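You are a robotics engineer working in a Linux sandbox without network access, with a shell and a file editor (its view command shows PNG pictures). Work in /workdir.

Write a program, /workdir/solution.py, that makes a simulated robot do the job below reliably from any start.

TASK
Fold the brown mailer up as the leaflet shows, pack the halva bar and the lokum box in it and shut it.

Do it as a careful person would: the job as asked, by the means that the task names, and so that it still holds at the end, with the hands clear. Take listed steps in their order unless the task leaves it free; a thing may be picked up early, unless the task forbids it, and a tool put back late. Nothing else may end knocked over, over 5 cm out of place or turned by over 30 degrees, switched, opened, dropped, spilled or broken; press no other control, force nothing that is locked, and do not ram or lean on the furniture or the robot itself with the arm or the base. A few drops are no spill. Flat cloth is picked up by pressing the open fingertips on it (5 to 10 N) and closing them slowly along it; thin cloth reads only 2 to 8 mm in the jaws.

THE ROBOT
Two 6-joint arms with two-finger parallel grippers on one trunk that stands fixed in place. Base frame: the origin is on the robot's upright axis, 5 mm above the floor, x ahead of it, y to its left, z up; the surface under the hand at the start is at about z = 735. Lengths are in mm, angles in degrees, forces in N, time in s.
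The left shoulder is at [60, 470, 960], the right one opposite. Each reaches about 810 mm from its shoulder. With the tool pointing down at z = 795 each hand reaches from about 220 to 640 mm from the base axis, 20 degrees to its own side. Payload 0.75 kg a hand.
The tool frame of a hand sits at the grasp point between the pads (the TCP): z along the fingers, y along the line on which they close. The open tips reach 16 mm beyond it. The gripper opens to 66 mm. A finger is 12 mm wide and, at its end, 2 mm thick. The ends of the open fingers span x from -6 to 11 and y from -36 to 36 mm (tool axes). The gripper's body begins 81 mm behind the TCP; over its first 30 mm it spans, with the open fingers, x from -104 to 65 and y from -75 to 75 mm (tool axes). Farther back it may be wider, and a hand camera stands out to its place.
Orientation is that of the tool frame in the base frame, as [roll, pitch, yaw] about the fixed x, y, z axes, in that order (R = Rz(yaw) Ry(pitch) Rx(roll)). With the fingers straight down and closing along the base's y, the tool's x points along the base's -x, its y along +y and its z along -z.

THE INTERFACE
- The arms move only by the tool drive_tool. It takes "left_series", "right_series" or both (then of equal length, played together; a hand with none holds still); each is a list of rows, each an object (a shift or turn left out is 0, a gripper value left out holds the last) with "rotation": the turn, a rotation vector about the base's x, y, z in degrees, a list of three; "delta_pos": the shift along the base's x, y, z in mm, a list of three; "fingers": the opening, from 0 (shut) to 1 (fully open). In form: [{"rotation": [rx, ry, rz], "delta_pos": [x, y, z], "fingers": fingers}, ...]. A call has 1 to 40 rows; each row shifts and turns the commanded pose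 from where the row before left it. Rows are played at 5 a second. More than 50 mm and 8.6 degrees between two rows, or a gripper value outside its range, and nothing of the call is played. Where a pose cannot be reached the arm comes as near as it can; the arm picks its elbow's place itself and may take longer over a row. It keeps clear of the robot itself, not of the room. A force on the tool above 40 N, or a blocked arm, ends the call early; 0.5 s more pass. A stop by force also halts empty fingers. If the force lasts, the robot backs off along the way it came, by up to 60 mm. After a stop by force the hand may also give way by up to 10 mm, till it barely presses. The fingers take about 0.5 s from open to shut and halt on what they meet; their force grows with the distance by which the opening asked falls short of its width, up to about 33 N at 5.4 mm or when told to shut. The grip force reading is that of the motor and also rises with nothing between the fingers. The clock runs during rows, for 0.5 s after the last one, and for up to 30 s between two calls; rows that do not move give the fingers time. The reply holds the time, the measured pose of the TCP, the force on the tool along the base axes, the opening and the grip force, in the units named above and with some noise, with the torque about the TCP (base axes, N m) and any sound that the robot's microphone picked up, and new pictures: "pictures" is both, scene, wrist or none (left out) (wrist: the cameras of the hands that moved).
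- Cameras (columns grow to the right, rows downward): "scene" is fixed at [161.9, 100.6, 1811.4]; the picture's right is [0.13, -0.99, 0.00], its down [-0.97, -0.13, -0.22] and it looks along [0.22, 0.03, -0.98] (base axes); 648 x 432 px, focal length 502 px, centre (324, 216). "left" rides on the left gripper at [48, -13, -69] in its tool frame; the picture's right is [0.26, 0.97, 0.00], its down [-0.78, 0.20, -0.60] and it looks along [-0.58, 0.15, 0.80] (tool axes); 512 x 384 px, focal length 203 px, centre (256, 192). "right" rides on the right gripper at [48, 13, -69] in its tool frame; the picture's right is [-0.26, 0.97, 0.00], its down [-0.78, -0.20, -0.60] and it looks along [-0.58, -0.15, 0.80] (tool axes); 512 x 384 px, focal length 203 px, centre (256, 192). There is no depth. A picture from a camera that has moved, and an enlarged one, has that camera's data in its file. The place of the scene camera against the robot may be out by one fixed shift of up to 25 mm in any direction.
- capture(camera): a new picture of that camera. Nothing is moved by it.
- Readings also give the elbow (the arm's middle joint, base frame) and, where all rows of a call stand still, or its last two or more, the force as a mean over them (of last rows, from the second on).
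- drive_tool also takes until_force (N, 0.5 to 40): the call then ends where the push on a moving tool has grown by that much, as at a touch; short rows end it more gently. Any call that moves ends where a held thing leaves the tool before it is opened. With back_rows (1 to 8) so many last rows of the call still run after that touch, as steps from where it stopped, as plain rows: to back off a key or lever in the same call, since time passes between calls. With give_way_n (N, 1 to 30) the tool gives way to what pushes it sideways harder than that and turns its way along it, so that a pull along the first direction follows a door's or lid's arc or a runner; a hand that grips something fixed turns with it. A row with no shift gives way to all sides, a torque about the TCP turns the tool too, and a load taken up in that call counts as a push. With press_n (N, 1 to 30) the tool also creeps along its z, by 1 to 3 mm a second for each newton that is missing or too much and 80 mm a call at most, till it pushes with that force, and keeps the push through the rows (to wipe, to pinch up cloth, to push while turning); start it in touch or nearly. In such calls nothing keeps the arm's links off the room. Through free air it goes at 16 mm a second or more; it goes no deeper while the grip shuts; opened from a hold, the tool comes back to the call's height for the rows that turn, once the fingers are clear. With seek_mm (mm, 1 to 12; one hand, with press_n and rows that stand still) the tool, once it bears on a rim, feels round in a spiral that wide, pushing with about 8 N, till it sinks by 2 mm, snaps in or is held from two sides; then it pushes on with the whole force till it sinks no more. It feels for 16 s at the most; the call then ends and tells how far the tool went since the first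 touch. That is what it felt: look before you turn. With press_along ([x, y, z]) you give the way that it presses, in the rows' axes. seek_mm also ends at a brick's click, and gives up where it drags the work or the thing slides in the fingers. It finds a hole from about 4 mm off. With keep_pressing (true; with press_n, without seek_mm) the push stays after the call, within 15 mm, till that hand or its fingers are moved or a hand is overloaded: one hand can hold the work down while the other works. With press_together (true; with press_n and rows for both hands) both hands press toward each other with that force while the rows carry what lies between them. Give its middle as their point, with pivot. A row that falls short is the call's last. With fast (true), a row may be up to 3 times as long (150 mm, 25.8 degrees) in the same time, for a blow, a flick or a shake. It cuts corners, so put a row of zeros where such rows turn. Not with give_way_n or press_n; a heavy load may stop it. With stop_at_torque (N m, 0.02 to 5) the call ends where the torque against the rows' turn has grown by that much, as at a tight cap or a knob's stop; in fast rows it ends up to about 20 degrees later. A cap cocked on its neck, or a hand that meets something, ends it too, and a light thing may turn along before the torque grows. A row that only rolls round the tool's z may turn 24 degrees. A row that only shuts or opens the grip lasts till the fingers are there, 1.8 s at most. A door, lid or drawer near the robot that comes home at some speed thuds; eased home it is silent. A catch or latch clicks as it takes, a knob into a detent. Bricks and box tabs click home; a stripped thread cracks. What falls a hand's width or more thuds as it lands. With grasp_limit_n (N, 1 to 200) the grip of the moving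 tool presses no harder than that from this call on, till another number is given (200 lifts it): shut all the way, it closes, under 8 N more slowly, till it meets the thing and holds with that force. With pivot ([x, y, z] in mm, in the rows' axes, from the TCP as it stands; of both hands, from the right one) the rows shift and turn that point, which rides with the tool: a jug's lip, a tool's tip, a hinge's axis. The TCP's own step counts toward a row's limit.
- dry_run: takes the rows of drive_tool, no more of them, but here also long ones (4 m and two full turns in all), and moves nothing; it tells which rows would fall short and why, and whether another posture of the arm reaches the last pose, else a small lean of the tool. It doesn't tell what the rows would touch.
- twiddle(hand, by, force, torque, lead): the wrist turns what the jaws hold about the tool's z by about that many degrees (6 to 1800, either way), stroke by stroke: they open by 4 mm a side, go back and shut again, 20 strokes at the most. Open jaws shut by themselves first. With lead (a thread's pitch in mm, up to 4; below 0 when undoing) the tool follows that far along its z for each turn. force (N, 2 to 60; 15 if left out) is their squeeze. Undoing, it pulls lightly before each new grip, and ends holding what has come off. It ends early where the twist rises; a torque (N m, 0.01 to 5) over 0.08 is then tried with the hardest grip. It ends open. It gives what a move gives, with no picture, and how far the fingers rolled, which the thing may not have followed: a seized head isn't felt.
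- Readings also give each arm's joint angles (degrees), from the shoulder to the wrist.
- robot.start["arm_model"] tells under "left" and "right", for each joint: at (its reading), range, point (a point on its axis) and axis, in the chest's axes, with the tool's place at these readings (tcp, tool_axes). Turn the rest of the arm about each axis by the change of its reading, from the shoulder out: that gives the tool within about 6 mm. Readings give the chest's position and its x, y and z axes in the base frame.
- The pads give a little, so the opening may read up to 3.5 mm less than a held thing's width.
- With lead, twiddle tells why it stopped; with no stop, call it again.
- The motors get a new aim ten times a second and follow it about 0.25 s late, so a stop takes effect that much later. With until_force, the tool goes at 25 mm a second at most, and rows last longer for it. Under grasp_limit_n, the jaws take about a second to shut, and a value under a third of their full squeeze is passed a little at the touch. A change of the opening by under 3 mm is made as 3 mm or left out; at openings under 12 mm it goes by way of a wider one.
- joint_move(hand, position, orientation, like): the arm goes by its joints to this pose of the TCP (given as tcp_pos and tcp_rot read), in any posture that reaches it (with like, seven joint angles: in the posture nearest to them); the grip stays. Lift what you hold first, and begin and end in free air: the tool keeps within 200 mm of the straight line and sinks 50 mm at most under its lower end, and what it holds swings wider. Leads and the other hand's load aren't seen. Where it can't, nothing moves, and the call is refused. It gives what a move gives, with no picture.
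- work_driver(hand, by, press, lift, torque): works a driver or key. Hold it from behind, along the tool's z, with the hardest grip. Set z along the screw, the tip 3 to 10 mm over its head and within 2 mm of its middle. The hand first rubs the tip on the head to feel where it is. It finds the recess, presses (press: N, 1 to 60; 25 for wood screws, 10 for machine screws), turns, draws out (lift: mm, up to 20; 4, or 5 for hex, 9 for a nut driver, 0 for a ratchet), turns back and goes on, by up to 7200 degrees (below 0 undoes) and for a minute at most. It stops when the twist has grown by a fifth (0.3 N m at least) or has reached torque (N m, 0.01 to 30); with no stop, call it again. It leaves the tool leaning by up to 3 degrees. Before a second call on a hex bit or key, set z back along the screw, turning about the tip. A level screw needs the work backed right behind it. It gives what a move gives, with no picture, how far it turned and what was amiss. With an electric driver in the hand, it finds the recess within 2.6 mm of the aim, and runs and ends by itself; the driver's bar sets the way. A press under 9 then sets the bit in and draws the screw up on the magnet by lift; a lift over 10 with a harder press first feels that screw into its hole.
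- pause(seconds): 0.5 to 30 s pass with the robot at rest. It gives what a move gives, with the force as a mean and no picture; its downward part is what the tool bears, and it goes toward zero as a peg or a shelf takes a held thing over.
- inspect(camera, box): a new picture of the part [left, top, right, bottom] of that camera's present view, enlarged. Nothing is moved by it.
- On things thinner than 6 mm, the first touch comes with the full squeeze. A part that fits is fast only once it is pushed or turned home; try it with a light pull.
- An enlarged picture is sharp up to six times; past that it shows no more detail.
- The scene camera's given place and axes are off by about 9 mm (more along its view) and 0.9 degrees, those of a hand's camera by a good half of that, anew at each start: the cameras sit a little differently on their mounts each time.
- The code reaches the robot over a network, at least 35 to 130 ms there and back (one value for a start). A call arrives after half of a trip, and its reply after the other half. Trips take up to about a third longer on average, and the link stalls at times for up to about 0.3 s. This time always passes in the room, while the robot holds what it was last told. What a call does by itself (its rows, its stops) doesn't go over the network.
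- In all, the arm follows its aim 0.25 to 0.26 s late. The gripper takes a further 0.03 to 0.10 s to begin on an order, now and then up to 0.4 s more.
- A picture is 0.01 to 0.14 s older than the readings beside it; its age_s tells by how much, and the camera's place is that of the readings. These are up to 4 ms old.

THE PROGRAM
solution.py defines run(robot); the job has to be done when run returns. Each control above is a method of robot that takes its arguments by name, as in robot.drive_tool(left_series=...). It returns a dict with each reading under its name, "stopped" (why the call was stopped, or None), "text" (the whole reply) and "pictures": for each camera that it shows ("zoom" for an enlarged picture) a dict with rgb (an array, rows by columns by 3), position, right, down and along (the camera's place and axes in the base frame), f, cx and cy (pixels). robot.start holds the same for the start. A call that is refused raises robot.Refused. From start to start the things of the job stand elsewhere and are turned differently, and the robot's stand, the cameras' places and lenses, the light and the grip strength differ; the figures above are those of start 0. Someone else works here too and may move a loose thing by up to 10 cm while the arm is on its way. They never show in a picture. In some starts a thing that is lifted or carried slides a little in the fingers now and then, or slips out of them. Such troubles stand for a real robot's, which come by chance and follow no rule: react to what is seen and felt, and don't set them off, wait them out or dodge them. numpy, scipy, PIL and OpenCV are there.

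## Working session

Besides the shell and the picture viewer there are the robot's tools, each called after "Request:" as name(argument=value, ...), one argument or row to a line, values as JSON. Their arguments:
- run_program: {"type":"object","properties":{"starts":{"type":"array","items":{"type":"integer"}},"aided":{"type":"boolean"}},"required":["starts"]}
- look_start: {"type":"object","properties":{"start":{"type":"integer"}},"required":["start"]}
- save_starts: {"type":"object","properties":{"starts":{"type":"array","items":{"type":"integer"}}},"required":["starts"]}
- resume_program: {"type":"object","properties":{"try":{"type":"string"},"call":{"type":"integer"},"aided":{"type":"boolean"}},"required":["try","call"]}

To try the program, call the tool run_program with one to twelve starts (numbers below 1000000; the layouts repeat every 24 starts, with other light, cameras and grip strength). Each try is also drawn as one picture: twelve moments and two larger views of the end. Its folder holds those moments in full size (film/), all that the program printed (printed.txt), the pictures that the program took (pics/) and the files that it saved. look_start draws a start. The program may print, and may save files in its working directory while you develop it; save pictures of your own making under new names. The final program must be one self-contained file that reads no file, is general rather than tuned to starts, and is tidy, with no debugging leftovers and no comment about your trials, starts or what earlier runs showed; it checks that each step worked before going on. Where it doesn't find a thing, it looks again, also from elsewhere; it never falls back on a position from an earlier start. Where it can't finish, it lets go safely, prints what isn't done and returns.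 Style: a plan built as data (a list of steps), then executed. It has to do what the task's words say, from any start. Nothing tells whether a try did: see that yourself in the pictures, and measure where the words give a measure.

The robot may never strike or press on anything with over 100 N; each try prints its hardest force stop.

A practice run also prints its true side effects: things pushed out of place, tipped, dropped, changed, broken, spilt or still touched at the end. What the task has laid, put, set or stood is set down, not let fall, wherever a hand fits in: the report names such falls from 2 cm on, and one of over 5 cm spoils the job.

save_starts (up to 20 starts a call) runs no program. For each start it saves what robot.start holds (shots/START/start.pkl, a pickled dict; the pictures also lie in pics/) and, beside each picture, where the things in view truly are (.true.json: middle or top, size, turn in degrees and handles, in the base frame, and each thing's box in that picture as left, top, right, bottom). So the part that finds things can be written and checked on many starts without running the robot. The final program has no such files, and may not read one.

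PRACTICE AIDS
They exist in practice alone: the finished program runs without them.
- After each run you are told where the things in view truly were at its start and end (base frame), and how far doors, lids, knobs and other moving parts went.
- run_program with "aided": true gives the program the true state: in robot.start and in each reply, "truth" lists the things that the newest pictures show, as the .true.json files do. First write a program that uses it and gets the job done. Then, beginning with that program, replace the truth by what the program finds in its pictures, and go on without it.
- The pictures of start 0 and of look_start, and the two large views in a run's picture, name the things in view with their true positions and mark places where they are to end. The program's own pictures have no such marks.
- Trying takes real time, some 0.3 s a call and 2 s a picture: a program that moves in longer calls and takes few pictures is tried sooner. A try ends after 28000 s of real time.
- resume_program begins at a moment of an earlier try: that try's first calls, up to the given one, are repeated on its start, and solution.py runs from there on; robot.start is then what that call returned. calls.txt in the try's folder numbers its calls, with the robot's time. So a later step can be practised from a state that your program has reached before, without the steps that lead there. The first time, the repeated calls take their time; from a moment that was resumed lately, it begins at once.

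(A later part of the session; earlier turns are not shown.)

```bash
cd /workdir && cat src/job.py src/plan.py exp/hooks.py tools/build.py tools/last.sh
```

```text
# ---------------------------------------------------------------- the job

ROUGH_TABLE = 737.0
TABLE, TOP = -CARD / 2, CARD / 2


def own(side, point, lean=0.0, toward=0.0, camera=180.0, gap=0.0):
    """A pose written for the right hand, mirrored for the left one."""
    s = SIDE[side]
    return hand_pose(np.multiply(point, [1, s, 1]), lean, s * toward, s * camera, gap)


def sliding_paths(stages):
    """Fingertip paths on two small panels that take the blank through as many of these stages as can be."""
    spots = [(s * x, y, TOP) for s in (-1, 1) for x, y in ((120, -88), (135, 0), (195, 0), (120, 88), (112, 190))]
    tracks = [np.array([stage.to_base(spot) for stage in stages]) for spot in spots]

    def poses(side, track):
        ways = np.gradient(track, axis=0)
        ways /= np.linalg.norm(ways, axis=1, keepdims=True) + 0.2
        return [hand_pose(point, 15, -100 * SIDE[side], force=3.6 * way - 8 * UP) for point, way in zip(track, ways)]

    room = {side: [np.minimum([570 - stretch(side, pose) for pose in poses(side, track)], track[:, 0] - 255)
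                   for track in tracks] for side in SIDE}
    choices = []
    for i, left in enumerate(tracks):
        for j, right in enumerate(tracks):
            margin = np.minimum.accumulate(np.min([room['left'][i], room['right'][j], (left - right)[:, 1] - 170], 0))
            count = int((margin > 0).sum())
            choices.append((count, margin[count - 1], i, j))
    count, _, i, j = max(choices)
    if count < 2:
        raise Trouble('the blank is out of reach')
    return {'left': poses('left', tracks[i][:count]), 'right': poses('right', tracks[j][:count])}


class Job:
    def __init__(self, robot):
        self.robot = robot
        self.arms = Arms(robot)
        self.eyes = Eyes(robot, self.arms)
        self.mailer = None

    def rest(self, *sides):
        self.arms.move({side: own(side, (330, -300, 900), 10, -90, 240, OPEN) for side in sides or SIDE}, step=45)

    def calibrate(self):
        """Look at the flat blank from several sides to learn where the hands and the cameras truly are."""
        arms, eyes = self.arms, self.eyes
        self.rest()
        arms.measure_lag()
        views = [eyes.take('scene', np.array([360, 0, ROUGH_TABLE]), 300)]
        for side in SIDE:
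            for post in (((330, -150, 880), 0, 0, 250), ((290, -60, 840), 40, -80, 180),
                         ((300, -20, 860), 0, 0, 160), ((360, -60, 860), 25, 170, 215),
                         ((420, -120, 870), 0, 0, 330), ((380, -130, 840), 25, -45, 290)):
                arms.move({side: [own(side, *post, OPEN)] * 3}, step=45)
                views.append(eyes.take(side))
            self.rest(side)
        for name in ('scene', *SIDE):
            same = [view for view in views if view.name == name]
            eyes.white[name] = table_white(same, ROUGH_TABLE)
            for view in same:
                view.balance(eyes.white[name])
        self.mailer, match = find_blank(views[0], ROUGH_TABLE)
        misfit = eyes.calibrate(views, self.mailer)
        print(round(match, 2), misfit.max() * 10)

    def look(self):
        view = self.eyes.take('scene', np.array([350, 0, self.mailer.place[2]]), 290)
        self.mailer, match = find_blank(view, self.mailer.place[2])
        for reach in (8, 4):
            points, found, normals = blank_edges(view, self.mailer, reach)

            def misfit(x):
                self.mailer.place[[0, 1, 3]] = x
                return ((view.project(self.mailer.to_base(points)) - found) * normals).sum(1)
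            misfit(least_squares(misfit, self.mailer.place[[0, 1, 3]], loss='cauchy').x)

    def slide_blank(self, x, y, yaw):
        """Slide and turn the flat blank under one fingertip of each hand."""
        for _ in range(7):
            self.look()
            print(self.mailer.place)
            place = self.mailer.place
            way = np.array([x - place[0], y - place[1], 0, wrap(yaw - place[3])])
            if abs(way[3]) < 5 and np.linalg.norm(way[:2]) < 12:
                return
            paths = sliding_paths([Mailer(place + k * way) for k in np.linspace(0, 1, 11)])
            self.arms.settle({side: [shifted(path[0], 50 * UP), shifted(path[0], 5 * UP)]
                              for side, path in paths.items()}, within=4)
            self.arms.move({side: [shifted(path[0]), shifted(path[0], force=-8 * UP), *path,
                                   shifted(path[-1], force=-8 * UP), shifted(path[-1]), shifted(path[-1], 40 * UP)]
                            for side, path in paths.items()}, step=12, start='onward')
            self.rest()
        raise Trouble('the blank does not slide into place')


PLAN = [
    ('find the mailer', Job.calibrate),
    ('turn the blank', Job.slide_blank, 320, -45, -155),
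]


def run(robot):
    job = Job(robot)
    for name, step, *arguments in PLAN:
        step(job, *arguments)

import pickle,builtins,traceback,time,base64,zlib
_LOG=open('out.txt','w'); _MV=open('moves.txt','w')
def print(*a):
    builtins.print(*a,file=_LOG,flush=True); builtins.print(*a,file=_MV,flush=True)
np.set_printoptions(suppress=True,precision=1,linewidth=200)
A=lambda *v: np.array(v,float)
def short(n): return ''.join(w[0].upper() if w in SIDE else w[0] if (w in('front','back') and 'ear' in n) else w[:2].capitalize() if ' ' in n else w for w in n.split())
def true_name(n):
    n=n.replace('brown mailer ','')
    for a,b in ((' wall top',' top'),(' wall',''),('lid wing','wing'),('tuck flap','flap')): n=n.replace(a,b)
    return n
class Proxy:
    def __init__(s,robot,n=0):
        s._r=robot; s.n=n; s.start=robot.start; s.Refused=robot.Refused; s.angles={}; s.place=None; s.tilt=0; s.things={}; s.fresh=set(); s.told={}; s.pics=[]; s.log=[]; s.note(robot.start)
    def note(s,r):
        if r.get('pictures'): s.fresh={true_name(t['name']) for t in r.get('truth',[])}
        for t in r.get('truth',[]) if r.get('pictures') else []:
            s.things[t['name']]=t
            if 'now' in t: s.angles[true_name(t['name'])]=t['now']
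            if t['name']=='brown mailer': s.place=np.r_[t['centre'],t['yaw']]; s.tilt=t['tilt']
    def __getattr__(s,name):
        f=getattr(s._r,name)
        def call(**kw):
            s.n+=1; r=f(**kw); s.note(r)
            if name=='drive_tool':
                s.log.append((s.n,kw,{k:v for k,v in r.items() if k not in('pictures','truth')}))
                ex=[l[:230] for l in r['text'].split('\n') if not l.startswith(('time_s','left_','right_','chest','stops so far','left joints','right joints'))]
                if ex: builtins.print('   !',s.n,ex,file=_MV,flush=True)
                ex=[l for l in ex if not any(k in l for k in('pressed','keeps pressing','pushes with'))]
                if ex: builtins.print('   !',s.n,ex,file=_LOG,flush=True)
            return r
        return call
    def tell(s,tag=''):
        if s.place is None: return
        new={k:f'{s.angles[k]:.0f}'+'?'*(k not in s.fresh) for k in PANELS if k in s.angles}
        print(s.n,'  TRUE',tag,s.place,f'tilt{s.tilt}' if s.tilt else '',' '.join(f'{short(k)}={v}' for k,v in new.items() if k in('front','back') or abs(s.angles[k]-s.told.get(k,0))>1.6 or (tag=='' and abs(s.angles[k])>3)))
        s.told.update({k:v for k,v in s.angles.items() if abs(v-s.told.get(k,0))>1.6})
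_move=Arms.move
def move(s,paths,*a,**kw):
    try: _move(s,paths,*a,**kw)
    finally: builtins.print(s.robot.n,'P' if 'press_n' in kw else ' ',*[f"{h[0]} {JOB.mailer.from_base(s.tip(h)) if JOB.mailer else s.tip(h)} e{(s.tip(h)-s.aim[h][:3])@_R()} F{s.force(h)@_R()} w{s.reading[h+'_width']}" for h in paths],file=_MV,flush=True)
def _R(): return rz(np.radians(JOB.mailer.place[3])) if JOB.mailer else np.eye(3)
Arms.move=move
def snap(tag='',cam='scene',at=(0,0,30),radius=200):
    v=JOB.eyes.take(cam,JOB.mailer.to_base(at),radius) if cam=='scene' else JOB.eyes.take(cam)
    JOB.robot.tell(tag)
def here(h,tag=''):
    a=JOB.arms; w=a.where(h,a.aim[h][7]); print('    ',tag,h[0],JOB.mailer.from_base(w[:3]),'e',(w-a.aim[h])[:3]@_R(),(w-a.aim[h])[3:5]@_R()[:2,:2],'F',a.force(h)@_R(),'w',w[6])
def use_truth():
    JOB.mailer.place[[0,1,3]]=JOB.robot.place[[0,1,3]]+JOB.off[[0,1,3]]; JOB.mailer.angles=dict(JOB.robot.angles)
def state(job):
    return dict(arms={k:v for k,v in vars(job.arms).items() if k not in('robot','reading')},error=job.eyes.error,white=job.eyes.white,mailer=job.mailer and (job.mailer.place,job.mailer.angles),
        extra={k:v for k,v in vars(job).items() if k not in('robot','arms','eyes','mailer')},n=job.robot.n,angles=job.robot.angles)
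def run(robot):
    global JOB
    st=pickle.loads(zlib.decompress(base64.b64decode(STATE))) if STATE else None
    robot=Proxy(robot,st['n'] if st else 0); JOB=job=Job(robot); states={}
    if st:
        vars(job.arms).update(st['arms']); job.eyes.error=st['error']; job.eyes.white=st['white']; job.mailer=Mailer(*st['mailer']); vars(job).update(st['extra'])
        robot.angles={**st['angles'],**robot.angles}
    for k,(name,step,*args) in list(enumerate(PLAN))[FIRST:LAST]:
        print(f'== {k} {name} (call {robot.n}, {job.arms.reading.get("time_s")} s)')
        try: step(job,*args)
        except Exception as e:
            print('FAILED',repr(e) if isinstance(e,Trouble) else traceback.format_exc()[-900:])
            if job.mailer: snap('fail')
            break
        states[k+1]=pickle.dumps(state(job)); pickle.dump(states,open('states.pkl','wb'))
    pickle.dump(robot.log,open('log.pkl','wb'))
    print('end',robot.n,job.arms.reading.get('time_s'))
"""build.py [first[:last]] [run folder to resume from] [extra file] ; 'final' builds the plain program"""
import sys,pickle,base64,zlib,glob,os
a=sys.argv[1:]
src=''.join(open(f'/workdir/src/{m}.py').read() for m in('kin','model','arms','see','track','job','plan') if os.path.exists(f'/workdir/src/{m}.py'))
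if a[:1]!=['final']:
    rng=(a[0] if a else '0').split(':'); first=int(rng[0]); last=int(rng[1]) if len(rng)>1 else None
    st=''
    src+=open('/workdir/exp/hooks.py').read()
    for x in a[1:]:
        if x.endswith('.py'): src+=open(x).read()
        else:
            d=glob.glob(f'/workdir/runs/{x}*')[0]; S=pickle.load(open(d+'/states.pkl','rb')); b=S[max(k for k in S if k<=first)]; st=base64.b64encode(zlib.compress(b)).decode(); print('resume',os.path.basename(d),'call',pickle.loads(b)['n'])
    src+=f'\nFIRST,LAST,STATE={first},{last},{st!r}\n'
compile(src,'solution.py','exec'); open('/workdir/solution.py','w').write(src)
#!/bin/bash
# last.sh [cols] [scale] [n] : print + montage of the last run's pictures
N=$(ls /workdir/runs | tail -1 | cut -d_ -f1)
for R in /workdir/runs/${N}_*; do echo $R; cat $R/out.txt; done
python3 /workdir/tools/mont.py /workdir/view/a.png ${1:-4} ${2:-0.6} $(for R in /workdir/runs/${N}_*; do ls $R/pics/*.png | grep -v /000_ | sort -V | tail -${3:-12}; done)
```

```bash
cd /workdir && cat exp/x.py; diff exp/x.py exp/x_79.py
```

```text
def look(job,cam='scene'):
    snap('',cam,radius=300 if job.mailer['back']<30 else 200); use_truth()
def wait(job,t=9): job.arms.reading=job.robot.pause(seconds=t)
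def pinch(job,h,name,camera,along,L,top=58,press=14):
  for _ in range(4):
    arms=job.arms; a=job.mailer[name]
    if a>22: return
    S=Section(job.mailer,name,camera,along); E=L*np.cos(np.radians(a)); g=min(OPEN,E+7)
    arms.settle({h:[S.pose(A(E+4,90),2.6,g,1),S.pose(A(E+4,TABLE+5),2.6,g,1)]})
    arms.move({h:[S.pose(A(E+4,TABLE),2.6,g,1),S.pose(A(E+3,TABLE),2.6,g,1,(0,-press))]},start='onward')
    gap=arms.clamp(h,20,E-6); ff=arms.reading[h+'_finger_force']
    at=S.of(arms.where(h,-S.camera)[:3]); out=S.of(arms.where(h,S.camera)[:3])
    def P(l,gap=gap,f=press,up=0): return S.pose(at+A(0,up+2*np.sin(np.radians(-l))),l,gap,-1,(0,-f))
    arms.aim[h]=P(2.6)
    try:
        arms.move({h:[P(l) for l in (1,-1,-6,-20,a-top+3)]},start='onward'); snap('top',h)
        print('pinch',at,out,gap,ff,arms.reading[h+'_width'],arms.reading[h+'_finger_force'],arms.force(h))
        arms.move({h:P(a-35)},start='onward')
    except Trouble: pass
    arms.release(h,OPEN)
    arms.move({h:[P(a-30,OPEN,0),P(a-20,OPEN,0,12),P(0,OPEN,0,90)]},start='onward'); look(job,h)
  raise Trouble('flat')
def slide(job):
    job.slide_blank(350,-50,-162); job.off=job.mailer.place-job.robot.place; job.off[3]=wrap(job.off[3]); print(job.off)
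def lift(job):
    pinch(job,'right','front',1,35,61); pinch(job,'right','flap',-1,35,55); job.rest('right')
def wall(place): return Section(Mailer(place),'front',1,35,-10)
def held(place,a,r=38,gap=3,force=(0,0)):
    return wall(place).pose(polar(r,a),90-a,gap,0,force)
def front(job):
    look(job); assert job.mailer['front']>20; arms,m=job.arms,job.mailer; h='left'; z=m.place[2]
    arms.settle({h:[shifted(held(m.place,36,90,44),60*UP),held(m.place,36,80,44),held(m.place,36,38,30)]})
    arms.aim[h][6]=arms.clamp(h,33); here(h,'grip')
    p0,p1,p2=m.place.copy(),A(345,150,z,-172),A(345,-30,z,-172)
    arms.move({h:[held(p0+(p1-p0)*k,a,force=(0,-f)) for k,a,f in ((0,45,2),(.25,60,3),(.5,75,3),(.75,90,4),(1,105,4),(1,120,4),(1,140,5),(1,149,6))]},start='onward'); m.place=p1; here(h); wait(job); snap('folded')
    arms.move({h:[held(p1+(p2-p1)*k,a,force=(0,-f)) for k,a,f in ((0,120,3),(.2,100,2),(.5,88,1),(1,86,0))]},start='onward'); m.place=p2; here(h); snap('carried')
    job.p2=p2.copy()
def back(job):
    look(job); arms,m=job.arms,job.mailer; h='right'; r=24
    S=Section(m,'flap',-1,35)
    arms.settle({h:[S.pose(A(70,110),52,44),S.pose(polar(75,36),52,44),S.pose(polar(r,38),52,24)]})
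    arms.aim[h][6]=arms.clamp(h,33); here(h,'grip')
    S=Section(m,'back',-1,35); L=arms.aim['left']
    def P(t,H):
        b=np.interp(t,(0,15,30,60),(36,12,-6,-20))
        return S.pose(polar(177,t)+polar(r,t+b)-A(H*2.5*np.sin(np.radians(t))**2,0),90-t-b,3,0,(-H,0))
    inward=heading(m.place[3]+90)
    for ts in (((8,0),(18,1),(30,2),(45,3),(60,4),(78,4.3),(98,4.2)),((78,2.6),(62,1.3),(54,0))):
        arms.move({h:[P(*t) for t in ts],'left':[shifted(L,force=t[1]*inward) for t in ts]},start='onward'); snap(str(ts[-1]),radius=260)
        if ts[-1][1]: wait(job,7)
    arms.release(h,40); arms.move({h:S.pose(polar(265,50),52,40)}); snap('free',radius=260)
def over(job):
    look(job); arms,m=job.arms,job.mailer; h='right'
    S=Section(m,'back',-1,35)
    def F(t,k): return k*polar(min(crease(190,t),6.8*(t-44))/60,t+105)
    def P(t,k=1): return S.pose(polar(np.interp(t,(90,140),(76,62)),t)+polar(4,t-90),np.interp(t,(70,100,160),(70,50,15)),0,0,F(t,k))
    def Q(t,k=1): return held(job.p2,np.interp(t,(85,120),(90,52)),38,force=(F(t,k)[0],0))
    arms.move({h:[S.pose(A(200,130),53),S.pose(A(170,25),53),S.pose(A(80,20),55),S.pose(A(56,56),70)]}); snap('under',radius=260)
    for ts in ((60,72,85,100,112,120,128),):
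        arms.move({h:[P(t) for t in ts],'left':[Q(t) for t in ts]},start='onward',step=12); here(h); snap(str(ts[-1]),radius=260)
    wait(job); ts=(120,110,100,80)
    arms.move({h:[P(t,max(0,(t-80)/55)) for t in ts]+[S.pose(A(100,100),60)],'left':[Q(t,max(0,(t-80)/55)) for t in ts]},start='onward',step=12); snap('free',radius=260)
    job.rest(h)
def carry(job):
    arms,m=job.arms,job.mailer; h='left'; p2=job.p2; p3=A(355,0,p2[2],-90)
    arms.move({h:[held(p2+(p3-p2)*k,88,38) for k in np.linspace(.2,1,5)]},start='onward'); m.place=p3
    arms.release(h,30); arms.move({h:held(p3,88,160,30)}); job.rest(h); look(job)

def sided(m,h,point,lean=0,toward=0,camera=90,gap=0,finger=0,force=(0,0,0)):
    s=SIDE[h]; k=A(s,1,1)
    return m.pose(k*point,lean,90+s*(toward-90),90+s*(camera-90),gap,finger*s,k*force)
def hold(job,h,pose,force=22):
    arms=job.arms
    arms.settle({h:[shifted(pose,110*UP),shifted(pose,4*UP)]}); arms.move({h:[pose,shifted(pose,force=-force*UP)]},start='onward'); here(h,'hold')
def unhold(job,h):
    arms=job.arms; p=arms.aim[h]
    arms.move({h:[shifted(p),shifted(p,10*UP),shifted(p,110*UP)]},start='onward')
def sidelift(job):
    look(job)
    for h in SIDE:
        pinch(job,h,h+' inner',SIDE[h],-5,57.8); job.rest(h)
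    look(job)
def ears(job,h,top):
    look(job); arms,m=job.arms,job.mailer; o=OTHER[h]; s=SIDE[h]
    hold(job,o,sided(m,h,(-38,-5,TOP+1.5),20,180,0,66),21)
    for wall,e in (('back',1),('front',-1)):
        name=f'{h} {wall} ear'
        def P(a,k=1,out=0):
            R,t=panel_frames({wall:np.interp(a,(0,50),(m[wall],90)),name:a})[name]
            p=R@A(s*(95+38),e*(59+np.interp(a,(0,140),(24,13))),-7-out)+t
            f=k*min(1,a/30)*1.6*R[:,2]
            return sided(m,h,p*A(s,1,1),*((40,-18*max(a,0)/140) if e>0 else (35,10)),-20,force=f*A(s,1,1))
        arms.settle({h:[shifted(P(0,0,28),90*UP+45*s*heading(m.place[3])),shifted(P(0,0,28),35*s*heading(m.place[3])),P(0,0,28)]},within=4)
        arms.move({h:[P(a) for a in np.linspace(0,top,7)]},start='onward',step=15); wait(job); snap(str(top))
        arms.move({h:[P(top-25,.5),P(top-50,0),P(68,0),shifted(P(68,0),80*UP)]},start='onward'); snap('rest')
    unhold(job,o); job.rest()
def W(m,h,p,l,g,t=0,f=(0,0),y=-3,cam=1): return Section(m,h+' outer',cam*SIDE[h],y,t).pose(A(*p),l,g,-1,f)
def E(m,o,a,v=21,g=3,f=0):
    e=m[o+' back ear']; y,z=A(59,0)+polar(v,min(a,92))+polar(34,min(a,92)+90)
    return sided(m,o,(95+34*np.cos(np.radians(e)),y,z),a-65,-e,180-e,g,0,(0,0,-f))
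def grip_ear(job,o):
    look(job); arms,m=job.arms,job.mailer; a=m['back']; p=E(m,o,a,21,30)
    arms.settle({o:[shifted(p,130*UP-40*heading(m.place[3]+90)),shifted(p,50*UP-15*heading(m.place[3]+90)),p]}); arms.aim[o][6]=arms.clamp(o,33); here(o)
    arms.move({o:[E(m,o,(a+82)/2,f=5),E(m,o,82,f=12)]},start='onward',step=12); here(o); job.seat=E(m,o,88,f=14)
def G(m,o,a,r,g,f=(0,0),up=0):
    s=SIDE[o]; return Section(m,'front',-s,35*s,20*s).pose(polar(r,a)+A(-up*up/236,up),90-a,g,0,f)
def raise_side(job,h):
    look(job); arms,m=job.arms,job.mailer; o=OTHER[h]; a=m['front']
    out=-45*np.cos(np.radians(a))*heading(m.place[3]+90)
    arms.settle({o:[shifted(G(m,o,90,150,44),out),shifted(G(m,o,90,50,44),out),G(m,o,90,28,40)]}); arms.aim[o][6]=arms.clamp(o,33)
    m.place[[0,1,3]]=355,35*SIDE[h],-90
    P=lambda p,l,f=(0,0),y=-28: W(m,h,p,l,0,0,f,y,-1)
    arms.move({o:G(m,o,88,28,3,up=52)},start='onward',step=15); here(o); snap('lifted')
    arms.settle({h:[P((160,130),42),P((146,9),42)]})
    arms.move({h:[P((114,9),42),P((105,30),45)]},start='onward',step=15); snap('under')
    arms.move({o:[G(m,o,89,28,3),G(m,o,90,28,3,(0,-12))]},start='onward'); here(o); snap('down'); use_truth()
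    arms.move({h:[P((85,60),48,y=-15),P((50,89),48,(-1,0),-10),P((-6,103),48,(-2,0),-10)]},start='onward',step=15); here(h); snap('.')
    arms.move({h:[P((60,100),48,y=-10),P((110,100),48,y=-10),P((130,160),40,y=-10)],o:G(m,o,90,28,3)},start='onward'); snap('.')
    arms.release(o,36); arms.move({o:G(m,o,90,155,36)},start='onward'); job.rest()
def let_go(job,o):
    arms,m=job.arms,job.mailer
    arms.move({o:shifted(arms.aim[o])},start='onward'); arms.release(o,30); arms.move({o:shifted(arms.aim[o],135*UP-40*heading(m.place[3]+90))},start='onward'); job.rest(o)
def nudge(job,h):
    arms,m=job.arms,job.mailer
    F=lambda x,y,z=48,f=0: sided(m,h,(x,y,z),30,0,-20,force=(0,f,0))
    arms.move({h:[F(120,-95,150),F(55,-95,110),F(55,-95)]}); arms.move({h:F(55,-66,f=1.5)},start='onward',step=15); snap('in')
    arms.move({h:[F(55,-95),F(55,-95,110),F(120,-95,150)]},start='onward'); job.rest(h); look(job)
def home(job,h):
    look(job); arms,m=job.arms,job.mailer; o=OTHER[h]; P=lambda *a: W(m,h,*a)
    arms.settle({h:[P((135,150),15,0,-15),P((125,50),15,0,-15)]})
    for path in ([P((88,66),15,0,-15),P((50,90),15,15,-15,(-1,0))],[P((4,100),20,35,-15,(-1,0)),P((-30,93),22,58,-15,(-2,-1))],None,[P((-46,69),18,54,-15,(-1,-2))],
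                 [P((-48,45),8,52,-15,(0,-2)),P((-42,25),3,45,-15,(0,-2))],[P((-33,16),0,36,-15,(0,-2)),P((-26,12),0,28,-15,(0,-1))]):
        arms.move({h:path} if path else {o:job.seat if h=='left' else arms.aim[o]},start='onward',step=10); here(h); snap('.')
    print(arms.clamp(h,33)); snap('.')
    here(h); arms.move({h:P((-9,14),0,11,-15,(0,2))},start='onward',step=6); here(h); snap('.'); snap('.',h)
    arms.move({h:P((-9,13),0,11,-15)},start='onward',step=6)
PLAN[1:]=[('slide',slide),('lift',lift),('lift',lift),('front',front),('back',back),('over',over),('carry',carry)]
PLAN+=[('ears',ears,'left',151),('ears',ears,'right',151)]
PLAN+=[('raise',raise_side,'right'),('raise',raise_side,'left'),('grip',grip_ear,'right'),('home',home,'left')]
def ang(h): print('   ',[JOB.robot.angles[f'{h} {k}'] for k in('outer','top','inner')])
def seat(job,h):
    arms,m=job.arms,job.mailer; ang(h); P=lambda *a: W(m,h,*a)
    print(arms.clamp(h,33,arms.reading[h+'_width']-.2),arms.reading[h+'_finger_force']); snap('.',h); ang(h)
    for z,f in ((13,(0,-8)),(13,(0,-15)),(12,(0,-21))):
        arms.move({h:P((-9,z),0,11,-15,f)},start='onward',step=2); here(h); heard='click' in arms.reading['text']; snap('.',h); ang(h)
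        if heard: break
    arms.move({h:P((-9,12),0,11,-15,(0,-4))},start='onward'); arms.release(h,24); snap('.',h); ang(h)
def swap(job,h):
    arms,m=job.arms,job.mailer; o=OTHER[h]; use_truth(); P=lambda *a: W(m,h,*a)
    let_go(job,o); look(job); snap('.',h)
    print(arms.clamp(h,33)); arms.aim[h]=P((-8,12),0,9,-15); arms.move({h:P((-8,12),0,9,-15,(0,-10))},start='onward')
PLAN+=[('seat',seat,'left'),('swap',swap,'left'),('home',home,'right'),('seat',seat,'right')]
def leant(m,h,point,lean=(0,0),camera=90,gap=0,finger=0,force=(0,0,0)): return sided(m,h,point,np.hypot(*lean),azimuth(lean),camera,gap,finger,force)
def ridges(job):
    arms,m=job.arms,job.mailer; use_truth()
    arms.move({'right':shifted(arms.aim['right'],100*UP)},start='onward')
    p0=m.place.copy(); p1=A(350,0,p0[2],-90)
    arms.move({'left':[W(Mailer(p0+(p1-p0)*k),'left',(-8,22),0,9,-15) for k in (0,.5,1)]},start='onward'); m.place=p1
    arms.release('left',30); arms.move({'left':shifted(arms.aim['left'],100*UP)},start='onward'); look(job)
    R=lambda z,f=0: {h:leant(m,h,(91,-5,z),(8,-12),180,40,0,(0,0,-f)) for h in SIDE}
    both=lambda *ps: {h:[p[h] for p in ps] for h in SIDE}
    arms.settle(both(R(120),R(72)))
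    arms.move(both(R(66),R(66,20),R(66,20)),start='onward',step=5); here('left'); here('right'); snap('.','left'); snap('.','right'); ang('left'); ang('right')
    arms.move(both(R(68),R(120)),start='onward'); job.rest(); look(job)
def pack(job,name,h,level):
    look(job); arms,m,eyes=job.arms,job.mailer,job.eyes; table=m.place[2]+TABLE; size=SWEETS[name][0]
    x,y,yaw={'halva bar':(325,365,23),'lokum box':(337,-503,-94)}[name]
    def P(z,g=OPEN): return hand_pose((x,y,table+z),camera=wrap(yaw,azimuth(A(x,y,0)-shoulder(h))+180,180),gap=g)
    arms.move({h:P(110)}); f=find_sweet(eyes.take(h),name,table); print(f); x,y,yaw=f
    arms.settle({h:[P(60),P(30)]}); arms.move({h:P(7)},start='onward'); w=arms.clamp(h,4); print(w,arms.reading[h+'_finger_force']); arms.aim[h][6]=w
    Q=lambda x,y,z,g=w: leant(m,h,(x,y,z),(0,-3),0,g)
    arms.move({h:[P(95,w),Q(150,-35,92),Q(0,-20,90)]},start='onward'); snap('.',h)
    arms.settle({h:[Q(0,-16,90),Q(0,-7,76)]}); arms.move({h:Q(0,-7,TOP+level+7.5)},start='onward',step=15); here(h); snap('.',h)
    arms.release(h,w+7); arms.move({h:[Q(0,-8,70,w+7),Q(0,-30,100,w+7),Q(150,-35,110,w+7)]},start='onward'); job.rest(h); look(job)
def on(m,name,p): R,t=panel_frames(m.angles)[name]; return R@A(*p)+t, R
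def wing(job,h,top=150):
    look(job); arms,m=job.arms,job.mailer; o=OTHER[h]; s=SIDE[h]; k=A(s,1,1)
    p,R=on(m,'lid',(15,222,0)); b=90-m['back']-m['lid']
    H=lambda d,g,f=0: leant(m,o,p+d*(R[:,1]+A(.36,0,0)),(20,b),180,g,0,-f*R[:,1])
    arms.settle({o:[shifted(H(100,40),-110*s*heading(m.place[3])-90*heading(m.place[3]+90)),H(90,40),H(0,30)]}); arms.aim[o][6]=arms.clamp(o,33); arms.move({o:H(0,3,12)},start='onward'); here(o); look(job)
    name=h+' wing'
    def P(a,f=1,out=0):
        p,R=on(Mailer(m.place,{**m.angles,name:a}),name,(s*(87+40),197,-np.interp(a,(0,90),(9,6))-out))
        return leant(m,h,p*k,(28,np.interp(a,(0,90,150),(0,-3,-14))),-90,0,0,f*min(1,a/60)*3*R[:,2]*k)
    arms.settle({h:[shifted(P(0,0,-80),90*UP+110*s*heading(m.place[3])),shifted(P(0,0,16),40*UP+70*s*heading(m.place[3])),P(0,0,16)]},within=4); snap('.')
    arms.move({h:[P(a) for a in np.linspace(0,top,7)]},start='onward',step=15); wait(job); here(h); snap(str(top))
    arms.move({h:[P(top-25,.5),P(top-50,0),P(70,0),shifted(P(70,0),60*UP+70*s*heading(m.place[3]))]},start='onward'); snap('rest')
    arms.move({o:H(0,3)},start='onward'); arms.release(o,30); arms.move({o:[H(90,30),shifted(H(100,40),-110*s*heading(m.place[3])-90*heading(m.place[3]+90))]},start='onward'); job.rest()
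def flap(job,h):
    look(job); arms,m=job.arms,job.mailer; s=SIDE[h]; b=m['back']-90
    def P(lid,a,g=3,x=66,f=0,lean=90,up=0):
        p,R=on(Mailer(m.place,{**m.angles,'lid':lid,'flap':a}),'flap',(x,234.5+33,0)); L=np.radians(lid+b)
        return sided(m,h,p+up*UP,lean,0,180+b+lid+a,g,0,f*A(0,.3*np.sin(L),-1))
    l0,a0=m['lid'],m['flap']
    arms.settle({h:[P(l0,a0,40,190,lean=50),P(l0,a0,40,140),P(l0,a0,36,96)]}); arms.move({h:P(l0,a0,30)},start='onward'); snap('.',h); arms.aim[h][6]=arms.clamp(h,33); here(h)
    for path in ([P(l0,a0,f=4),P(2,20,f=6),P(4,45,f=6)],[P(12,60,f=5),P(25,70,f=4)],[P(40,85,f=3),P(56,100,f=3)]):
        arms.move({h:path},start='onward',step=12); here(h); snap('.')
    wait(job); snap('.',h)
    arms.move({h:[P(48,82,f=1),P(40,62)]},start='onward',step=12); snap('.'); arms.release(h,20)
    arms.move({h:[P(40,62,20,150),P(40,62,20,200,lean=45,up=40)]},start='onward'); job.rest(h); look(job)
def shut(job,h):
    look(job); arms,m=job.arms,job.mailer; o=OTHER[h]; b=m['back']-90; l0,a0=m['lid']+b,m['flap']
    def B(L,a,c=6,f=0,g=0,up=0):
        n=Mailer(m.place,{**m.angles,'lid':L-b,'flap':a}); q,_=on(n,'flap',(0,234.5+38,-2)); R,t=panel_frames(n.angles)['lid']; w=(q-t)@R; p=R@A(0,w[1]-np.sqrt(64**2-(w[2]+2+c)**2),-2-c)+t; d=A(0,59,61)-q; d/=np.linalg.norm(d)
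        return leant(m,o,(p+q)/2+up*UP,(28,-1.04*azimuth((p-q)[1:])),0,min(OPEN,np.linalg.norm(p-q)),0,f*d+g*R[:,2])
    def T(L,lean,g,up=0):
        p,R=on(Mailer(m.place,{**m.angles,'lid':L-b}),'lid',(0,234.5-56,-2))
        return leant(m,o,p+up*UP+np.r_[0,polar(33,180-lean)],(28,lean),0,66,0,g*R[:,2])
    S=lambda y,z,f=0: leant(m,h,(0,y,z),(55,18),-90,0,0,(0,-f,0))
    arms.settle({o:[B(l0,a0,up=70),B(l0,a0,up=10)],h:[shifted(S(100,130),100*SIDE[h]*heading(m.place[3])),S(85,50),S(70,48)]}); snap('.')
    for ps in (((l0,a0,6,0),(l0+12,a0,6,.5,.4),(48,70,6,1.8,.5),(52,90,5,2.8,.6),(54,109,1,3.4,.8)),((60,110,0,2.5,2),(68,110,0,2.2,2.5))):
        arms.move({o:[B(*p) for p in ps],h:[S(68,48,max(0,p[3]-1)*(p[2]>0)) for p in ps]},start='onward',step=8); here(h); here(o); snap('.'); snap('.',o)
    arms.move({o:[T(72,-8,3),T(76,2,3.5)],h:S(74,48)},start='onward',step=12); snap('.')
    here(o); snap('.',o); arms.move({o:T(83,8,4)},start='onward',step=10); here(o); snap('.',o); arms.move({o:[T(90,10,5),T(91,10,10)]},start='onward',step=10); here(o); wait(job); snap('.')
    arms.move({o:[T(88,10,0),T(88,10,0,80)],h:[S(85,50),S(100,130)]},start='onward'); job.rest(); look(job); wait(job,30); look(job)
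PLAN+=[('ridges',ridges),('pack',pack,'halva bar','left',0),('pack',pack,'lokum box','right',18),('wing',wing,'right'),('wing',wing,'left'),('flap',flap,'right'),('shut',shut,'right')]
136c136
<     arms.move({h:P((-9,13),0,11,-15)},start='onward',step=6)
---
>     arms.move({h:P((-9,13),0,11,-15)},start='onward',step=6); arms.release(h,24); snap('open')
142,145c142,146
<     arms,m=job.arms,job.mailer; ang(h); P=lambda *a: W(m,h,*a)
<     print(arms.clamp(h,33,arms.reading[h+'_width']-.2),arms.reading[h+'_finger_force']); snap('.',h); ang(h)
<     for z,f in ((13,(0,-8)),(13,(0,-15)),(12,(0,-21))):
<         arms.move({h:P((-9,z),0,11,-15,f)},start='onward',step=2); here(h); heard='click' in arms.reading['text']; snap('.',h); ang(h)
---
>     arms,m=job.arms,job.mailer; use_truth(); ang(h); P=lambda *a: W(m,h,*a)
>     arms.move({h:P((-15,28),0,24,-15)}); 
>     print(arms.clamp(h,9),arms.reading[h+'_finger_force']); arms.aim[h]=P((-8,28),0,9,-15); snap('.',h); ang(h)
>     for z,f in ((28,(0,-8)),(26,(0,-15)),(24,(0,-20)),(20,(0,-22))):
>         arms.move({h:P((-8,z),0,9,-15,f)},start='onward',step=2); here(h); heard='click' in arms.reading['text']; snap('.',h); ang(h)
147c148
<     arms.move({h:P((-9,12),0,11,-15,(0,-4))},start='onward'); arms.release(h,24); snap('.',h); ang(h)
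---
>     arms.move({h:P((-8,22),0,9,-15)},start='onward'); arms.release(h,24); snap('.',h); ang(h)
151c152
<     print(arms.clamp(h,33)); arms.aim[h]=P((-8,12),0,9,-15); arms.move({h:P((-8,12),0,9,-15,(0,-10))},start='onward')
---
>     print(arms.clamp(h,33)); arms.aim[h]=P((-8,22),0,9,-15); arms.move({h:P((-8,22),0,9,-15,(0,-10))},start='onward')
```

```bash
cd /workdir && cat tools/geo.py tools/fake.py tools/common.py tools/lay.py tools/lay2.py tools/mont.py; ls runs | tail -30; ls runs/079*; ls shots/0 shots/0/pics
```

```text
from common import *
for m in('kin','model','arms','see'): exec(open(f'/workdir/src/{m}.py').read())
from scipy.spatial import ConvexHull
A=lambda *v: np.array(v,float)
def box(x,y,z): return [(a,b,c) for a in x for b in y for c in z]
def parts(side,gap):
    P={}
    for s,n in((1,'f+'),(-1,'f-')):
        g=gap/2; P[n]=box((-2,8.5),(s*g,s*(g+3)),(16,))+box((-24,22),(s*g,s*(g+28)),(-50,))+box((-20,20),(s*g,s*(g+28)),(-81,))
    P['rail']=box((-20,20),(-75,75),(-81,-108)); P['body']=box((-32,32),(-38,38),(-100,-225))
    P['cam']=box((20,65),(13*SIDE[side]-16,13*SIDE[side]+16),(-68,-100)); P['cube']=box((-128,-78),(-23,23),(-98,-145)); P['arm']=box((-90,-30),(-12,12),(-125,-150))
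    return {k:np.array(v,float) for k,v in P.items()}
def hulls(side,pose):
    t,R=tool_frame(pose); return {k:v@R.T+t for k,v in parts(side,pose[6]).items()}
GRID={}
for n,(_,_,_,o) in PANELS.items():
    o=np.array(o,np.float32); g=[(x,y,0) for x in np.arange(o[:,0].min(),o[:,0].max(),4) for y in np.arange(o[:,1].min(),o[:,1].max(),4) if cv2.pointPolygonTest(o,(float(x),float(y)),False)>=0]
    for a,b in zip(o,np.roll(o,-1,0)): g+=[(*p,0) for p in np.linspace(a,b,2+int(np.linalg.norm(b-a)/2))]
    GRID[n]=np.array(g)
LIM=np.array([[-175,175],[-104,70],[2,178],[-175,175],[-105,126],[-175,175]])
LIKE={h:np.radians([40,20,100,0,50,30]) for h in SIDE}
def check(side,pose,m,other=None,near=5,tag=''):
    q=inverse(side,*tool_frame(pose),LIKE[side]); q=q if q[4]>0 else np.r_[q[:3],q[3]-np.copysign(np.pi,q[3]),-q[4],q[5]-np.copysign(np.pi,q[5])]; out=[]; H=hulls(side,pose); Rs,ts=m.frames()
    for k,v in H.items():
        eq=ConvexHull(v).equations
        if v[:,2].min()-m.place[2]<near+2 and k[0]!='f': out.append(f'{k}/table {v[:,2].min()-m.place[2]-1.5:.0f}')
        for n,R,t in zip(PANELS,Rs,ts):
            d=((GRID[n]@R.T+t)@eq[:,:3].T+eq[:,3]).max(1).min()-1.5
            if d<near: out.append(f'{k}/{n} {d:.0f}')
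        if other is not None:
            for k2,v2 in hulls(OTHER[side],other).items():
                e2=ConvexHull(v2).equations; d=max((v2@eq[:,:3].T+eq[:,3]).min(0).max(),(v@e2[:,:3].T+e2[:,3]).min(0).max())
                if d<25: out.append(f'{k}/OTHER {k2} {d:.0f}')
    d=np.degrees(q); t,R=tool_frame(pose); bad=(d<LIM[:,0]+6)|(d>LIM[:,1]-6); bad[4]|=abs(d[4])<12
    print(tag,side[0],'q',d.round().astype(int).tolist(),'LIMIT' if bad.any() else '',f'str{stretch(side,pose):.0f} minX{min(v[:,0].min() for v in H.values()):.0f}','; '.join(out))
def run_state(run):
    d=glob.glob(f'/workdir/runs/{run}*')[0]; S=pickle.load(open(d+'/states.pkl','rb')); return d,pickle.loads(S[max(S)])
if __name__=='__main__':
    d,st=run_state('025'); r=pickle.load(open(d+'/log.pkl','rb'))[-1][2]
    class Rb: start=r
    arms=Arms(Rb); arms.zero=st['arms']['zero']; E=Eyes.__new__(Eyes); E.arms=arms; E.error=st['error']
    v=View('scene',loadpic(d+'/pics/134_zoom.png'),r); E.given=(v.position,v.axes); E.locate(v)
    img=cv2.resize((255*(v.rgb/255.)**.6).astype(np.uint8),None,fx=3,fy=3,interpolation=cv2.INTER_CUBIC)
    for k,p in hulls('left',arms.where('left')).items(): cv2.polylines(img,[cv2.convexHull((v.project(p)*3+1).astype(np.int32))],True,(255,0,0),1)
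    Image.fromarray(img[150:850,400:1300]).save('view/a.png')
"""fake.py step-range run : runs exp/x.py steps against a fake robot, checking clearances and joint limits along the paths"""
from geo import *
import sys,builtins
for m_ in('job','plan'): exec(open(f'/workdir/src/{m_}.py').read())
def snap(*a,**k): pass
def here(*a): pass
def use_truth(): pass
exec(open('/workdir/exp/x.py').read())
def wait(*a): pass
def ang(h): pass
class FA:
    def __init__(s): s.aim={h:own(h,(330,-300,900),10,-90,240,OPEN) for h in SIDE}; s.reading={'left_finger_force':0,'right_finger_force':0}
    def move(s,paths,**k):
        paths={h:np.atleast_2d(p) for h,p in paths.items()}
        for i in range(max(map(len,paths.values()))):
            for h,p in paths.items(): s.aim[h]=p[min(i,len(p)-1)].copy()
            for h in paths: check(h,s.aim[h],job.mailer,s.aim[OTHER[h]],near=6,tag=str(job.mailer.from_base(s.aim[h][:3]).round().astype(int)))
    settle=move
    def clamp(s,h,f,o=0): return 3
    def release(s,h,g): pass
job=Job.__new__(Job); job.arms=FA()
E0={f'{h} {w}':90 for h in SIDE for w in('front ear','back ear','outer','top','inner')}
job.mailer=Mailer((350,0,743,-90),{'front':86,'back':86,**E0})
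exec(sys.argv[1])
import sys,json,glob,pickle,os; sys.path.insert(0,'/workdir/src')
import numpy as np, cv2
from PIL import Image
np.set_printoptions(suppress=True,precision=2,linewidth=220)
def loadpic(f):
    c={k:(np.array(v) if isinstance(v,list) else v) for k,v in json.load(open(f[:-4]+'.json')).items()}
    c['rgb']=np.array(Image.open(f).convert('RGB')); return c
def proj(c,p):
    d=p-c['position']; z=d@c['along']; return np.stack([c['cx']+c['f']*(d@c['right'])/z,c['cy']+c['f']*(d@c['down'])/z],-1)
def truth(s):
    T={}
    for c in ('scene','left','right'):
        for t in json.load(open(f'/workdir/shots/{s}/pics/000_{c}.true.json'))['things']: T[t['name']]=t
    return T
from geo import *
import json
ims=[]
for k in range(24):
    st=pickle.load(open(f'/workdir/shots/{k}/start.pkl','rb')); v=View('scene',st['pictures']['scene'],None)
    X,Y=np.meshgrid(np.arange(850,50,-4.),np.arange(800,-800,-4.),indexing='ij'); p=v.project(np.stack([X,Y,0*X+738],-1)).astype(np.float32)
    im=cv2.remap(v.rgb,p[...,0],p[...,1],cv2.INTER_LINEAR)
    for y in(-500,500): cv2.circle(im,(int((800-y)/4),int((850-330)/4)),3,(0,0,255),-1)
    cv2.putText(im,str(k),(5,15),0,.5,(255,255,0)); ims.append(im)
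Image.fromarray(np.vstack([np.hstack(ims[i:i+4]) for i in range(0,24,4)])).save('view/a.png')
from geo import *
for k in range(24):
    st=pickle.load(open(f'/workdir/shots/{k}/start.pkl','rb')); c=st['pictures']['scene']; T=truth(k)
    f=lambda n: (np.array(T[n]['centre'][:2]).astype(int).tolist(),int(T[n]['yaw'])) if n in T else None
    print(k,np.array(c['position']).astype(int),int(c['f']),c['rgb'].shape[:2],int(st['pictures']['left']['f']),f('brown mailer'),f('halva bar'),f('lokum box'),f('leaflet'))
print([truth(k)['leaflet'] for k in range(24) if 'leaflet' in truth(k)][0])
print(json.load(open(glob.glob('/workdir/runs/061_start46/pics/000_scene.json')[0])))
import sys
from PIL import Image, ImageDraw
def mont(files, out, cols=3, scale=1.0, labels=None):
    ims=[Image.open(f).convert('RGB') for f in files]
    w=max(i.width for i in ims); h=max(i.height for i in ims)
    w2=int(w*scale);h2=int(h*scale)
    rows=(len(ims)+cols-1)//cols
    M=Image.new('RGB',(w2*cols,h2*rows))
    for k,i in enumerate(ims):
        i=i.resize((int(i.width*scale),int(i.height*scale)),Image.LANCZOS)
        ImageDraw.Draw(i).text((3,3),labels[k] if labels else '/'.join(files[k].split('/')[-3:]),fill=(255,255,0))
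        M.paste(i,((k%cols)*w2,(k//cols)*h2))
    M.save(out)
if __name__=='__main__':
    mont(sys.argv[4:],sys.argv[1],int(sys.argv[2]),float(sys.argv[3]))
054_start22
055_start22
056_start22
057_start22
058_start22
059_start22
060_start22
061_start1
061_start11
061_start23
061_start46
062_start22
063_start22
064_start22
065_start22
066_start22
067_start22
068_start22
069_start22
070_start22
071_start22
072_start22
073_start22
074_start22
075_start22
076_start22
077_start22
078_start22
079_start22
080_start22
calls.txt
film
film.png
log.pkl
moves.txt
out.txt
pics
printed.txt
solution.py
states.pkl
shots/0:
pics
start.pkl

shots/0/pics:
000_left.json
000_left.png
000_left.true.json
000_right.json
000_right.png
000_right.true.json
000_scene.json
000_scene.png
000_scene.true.json
```

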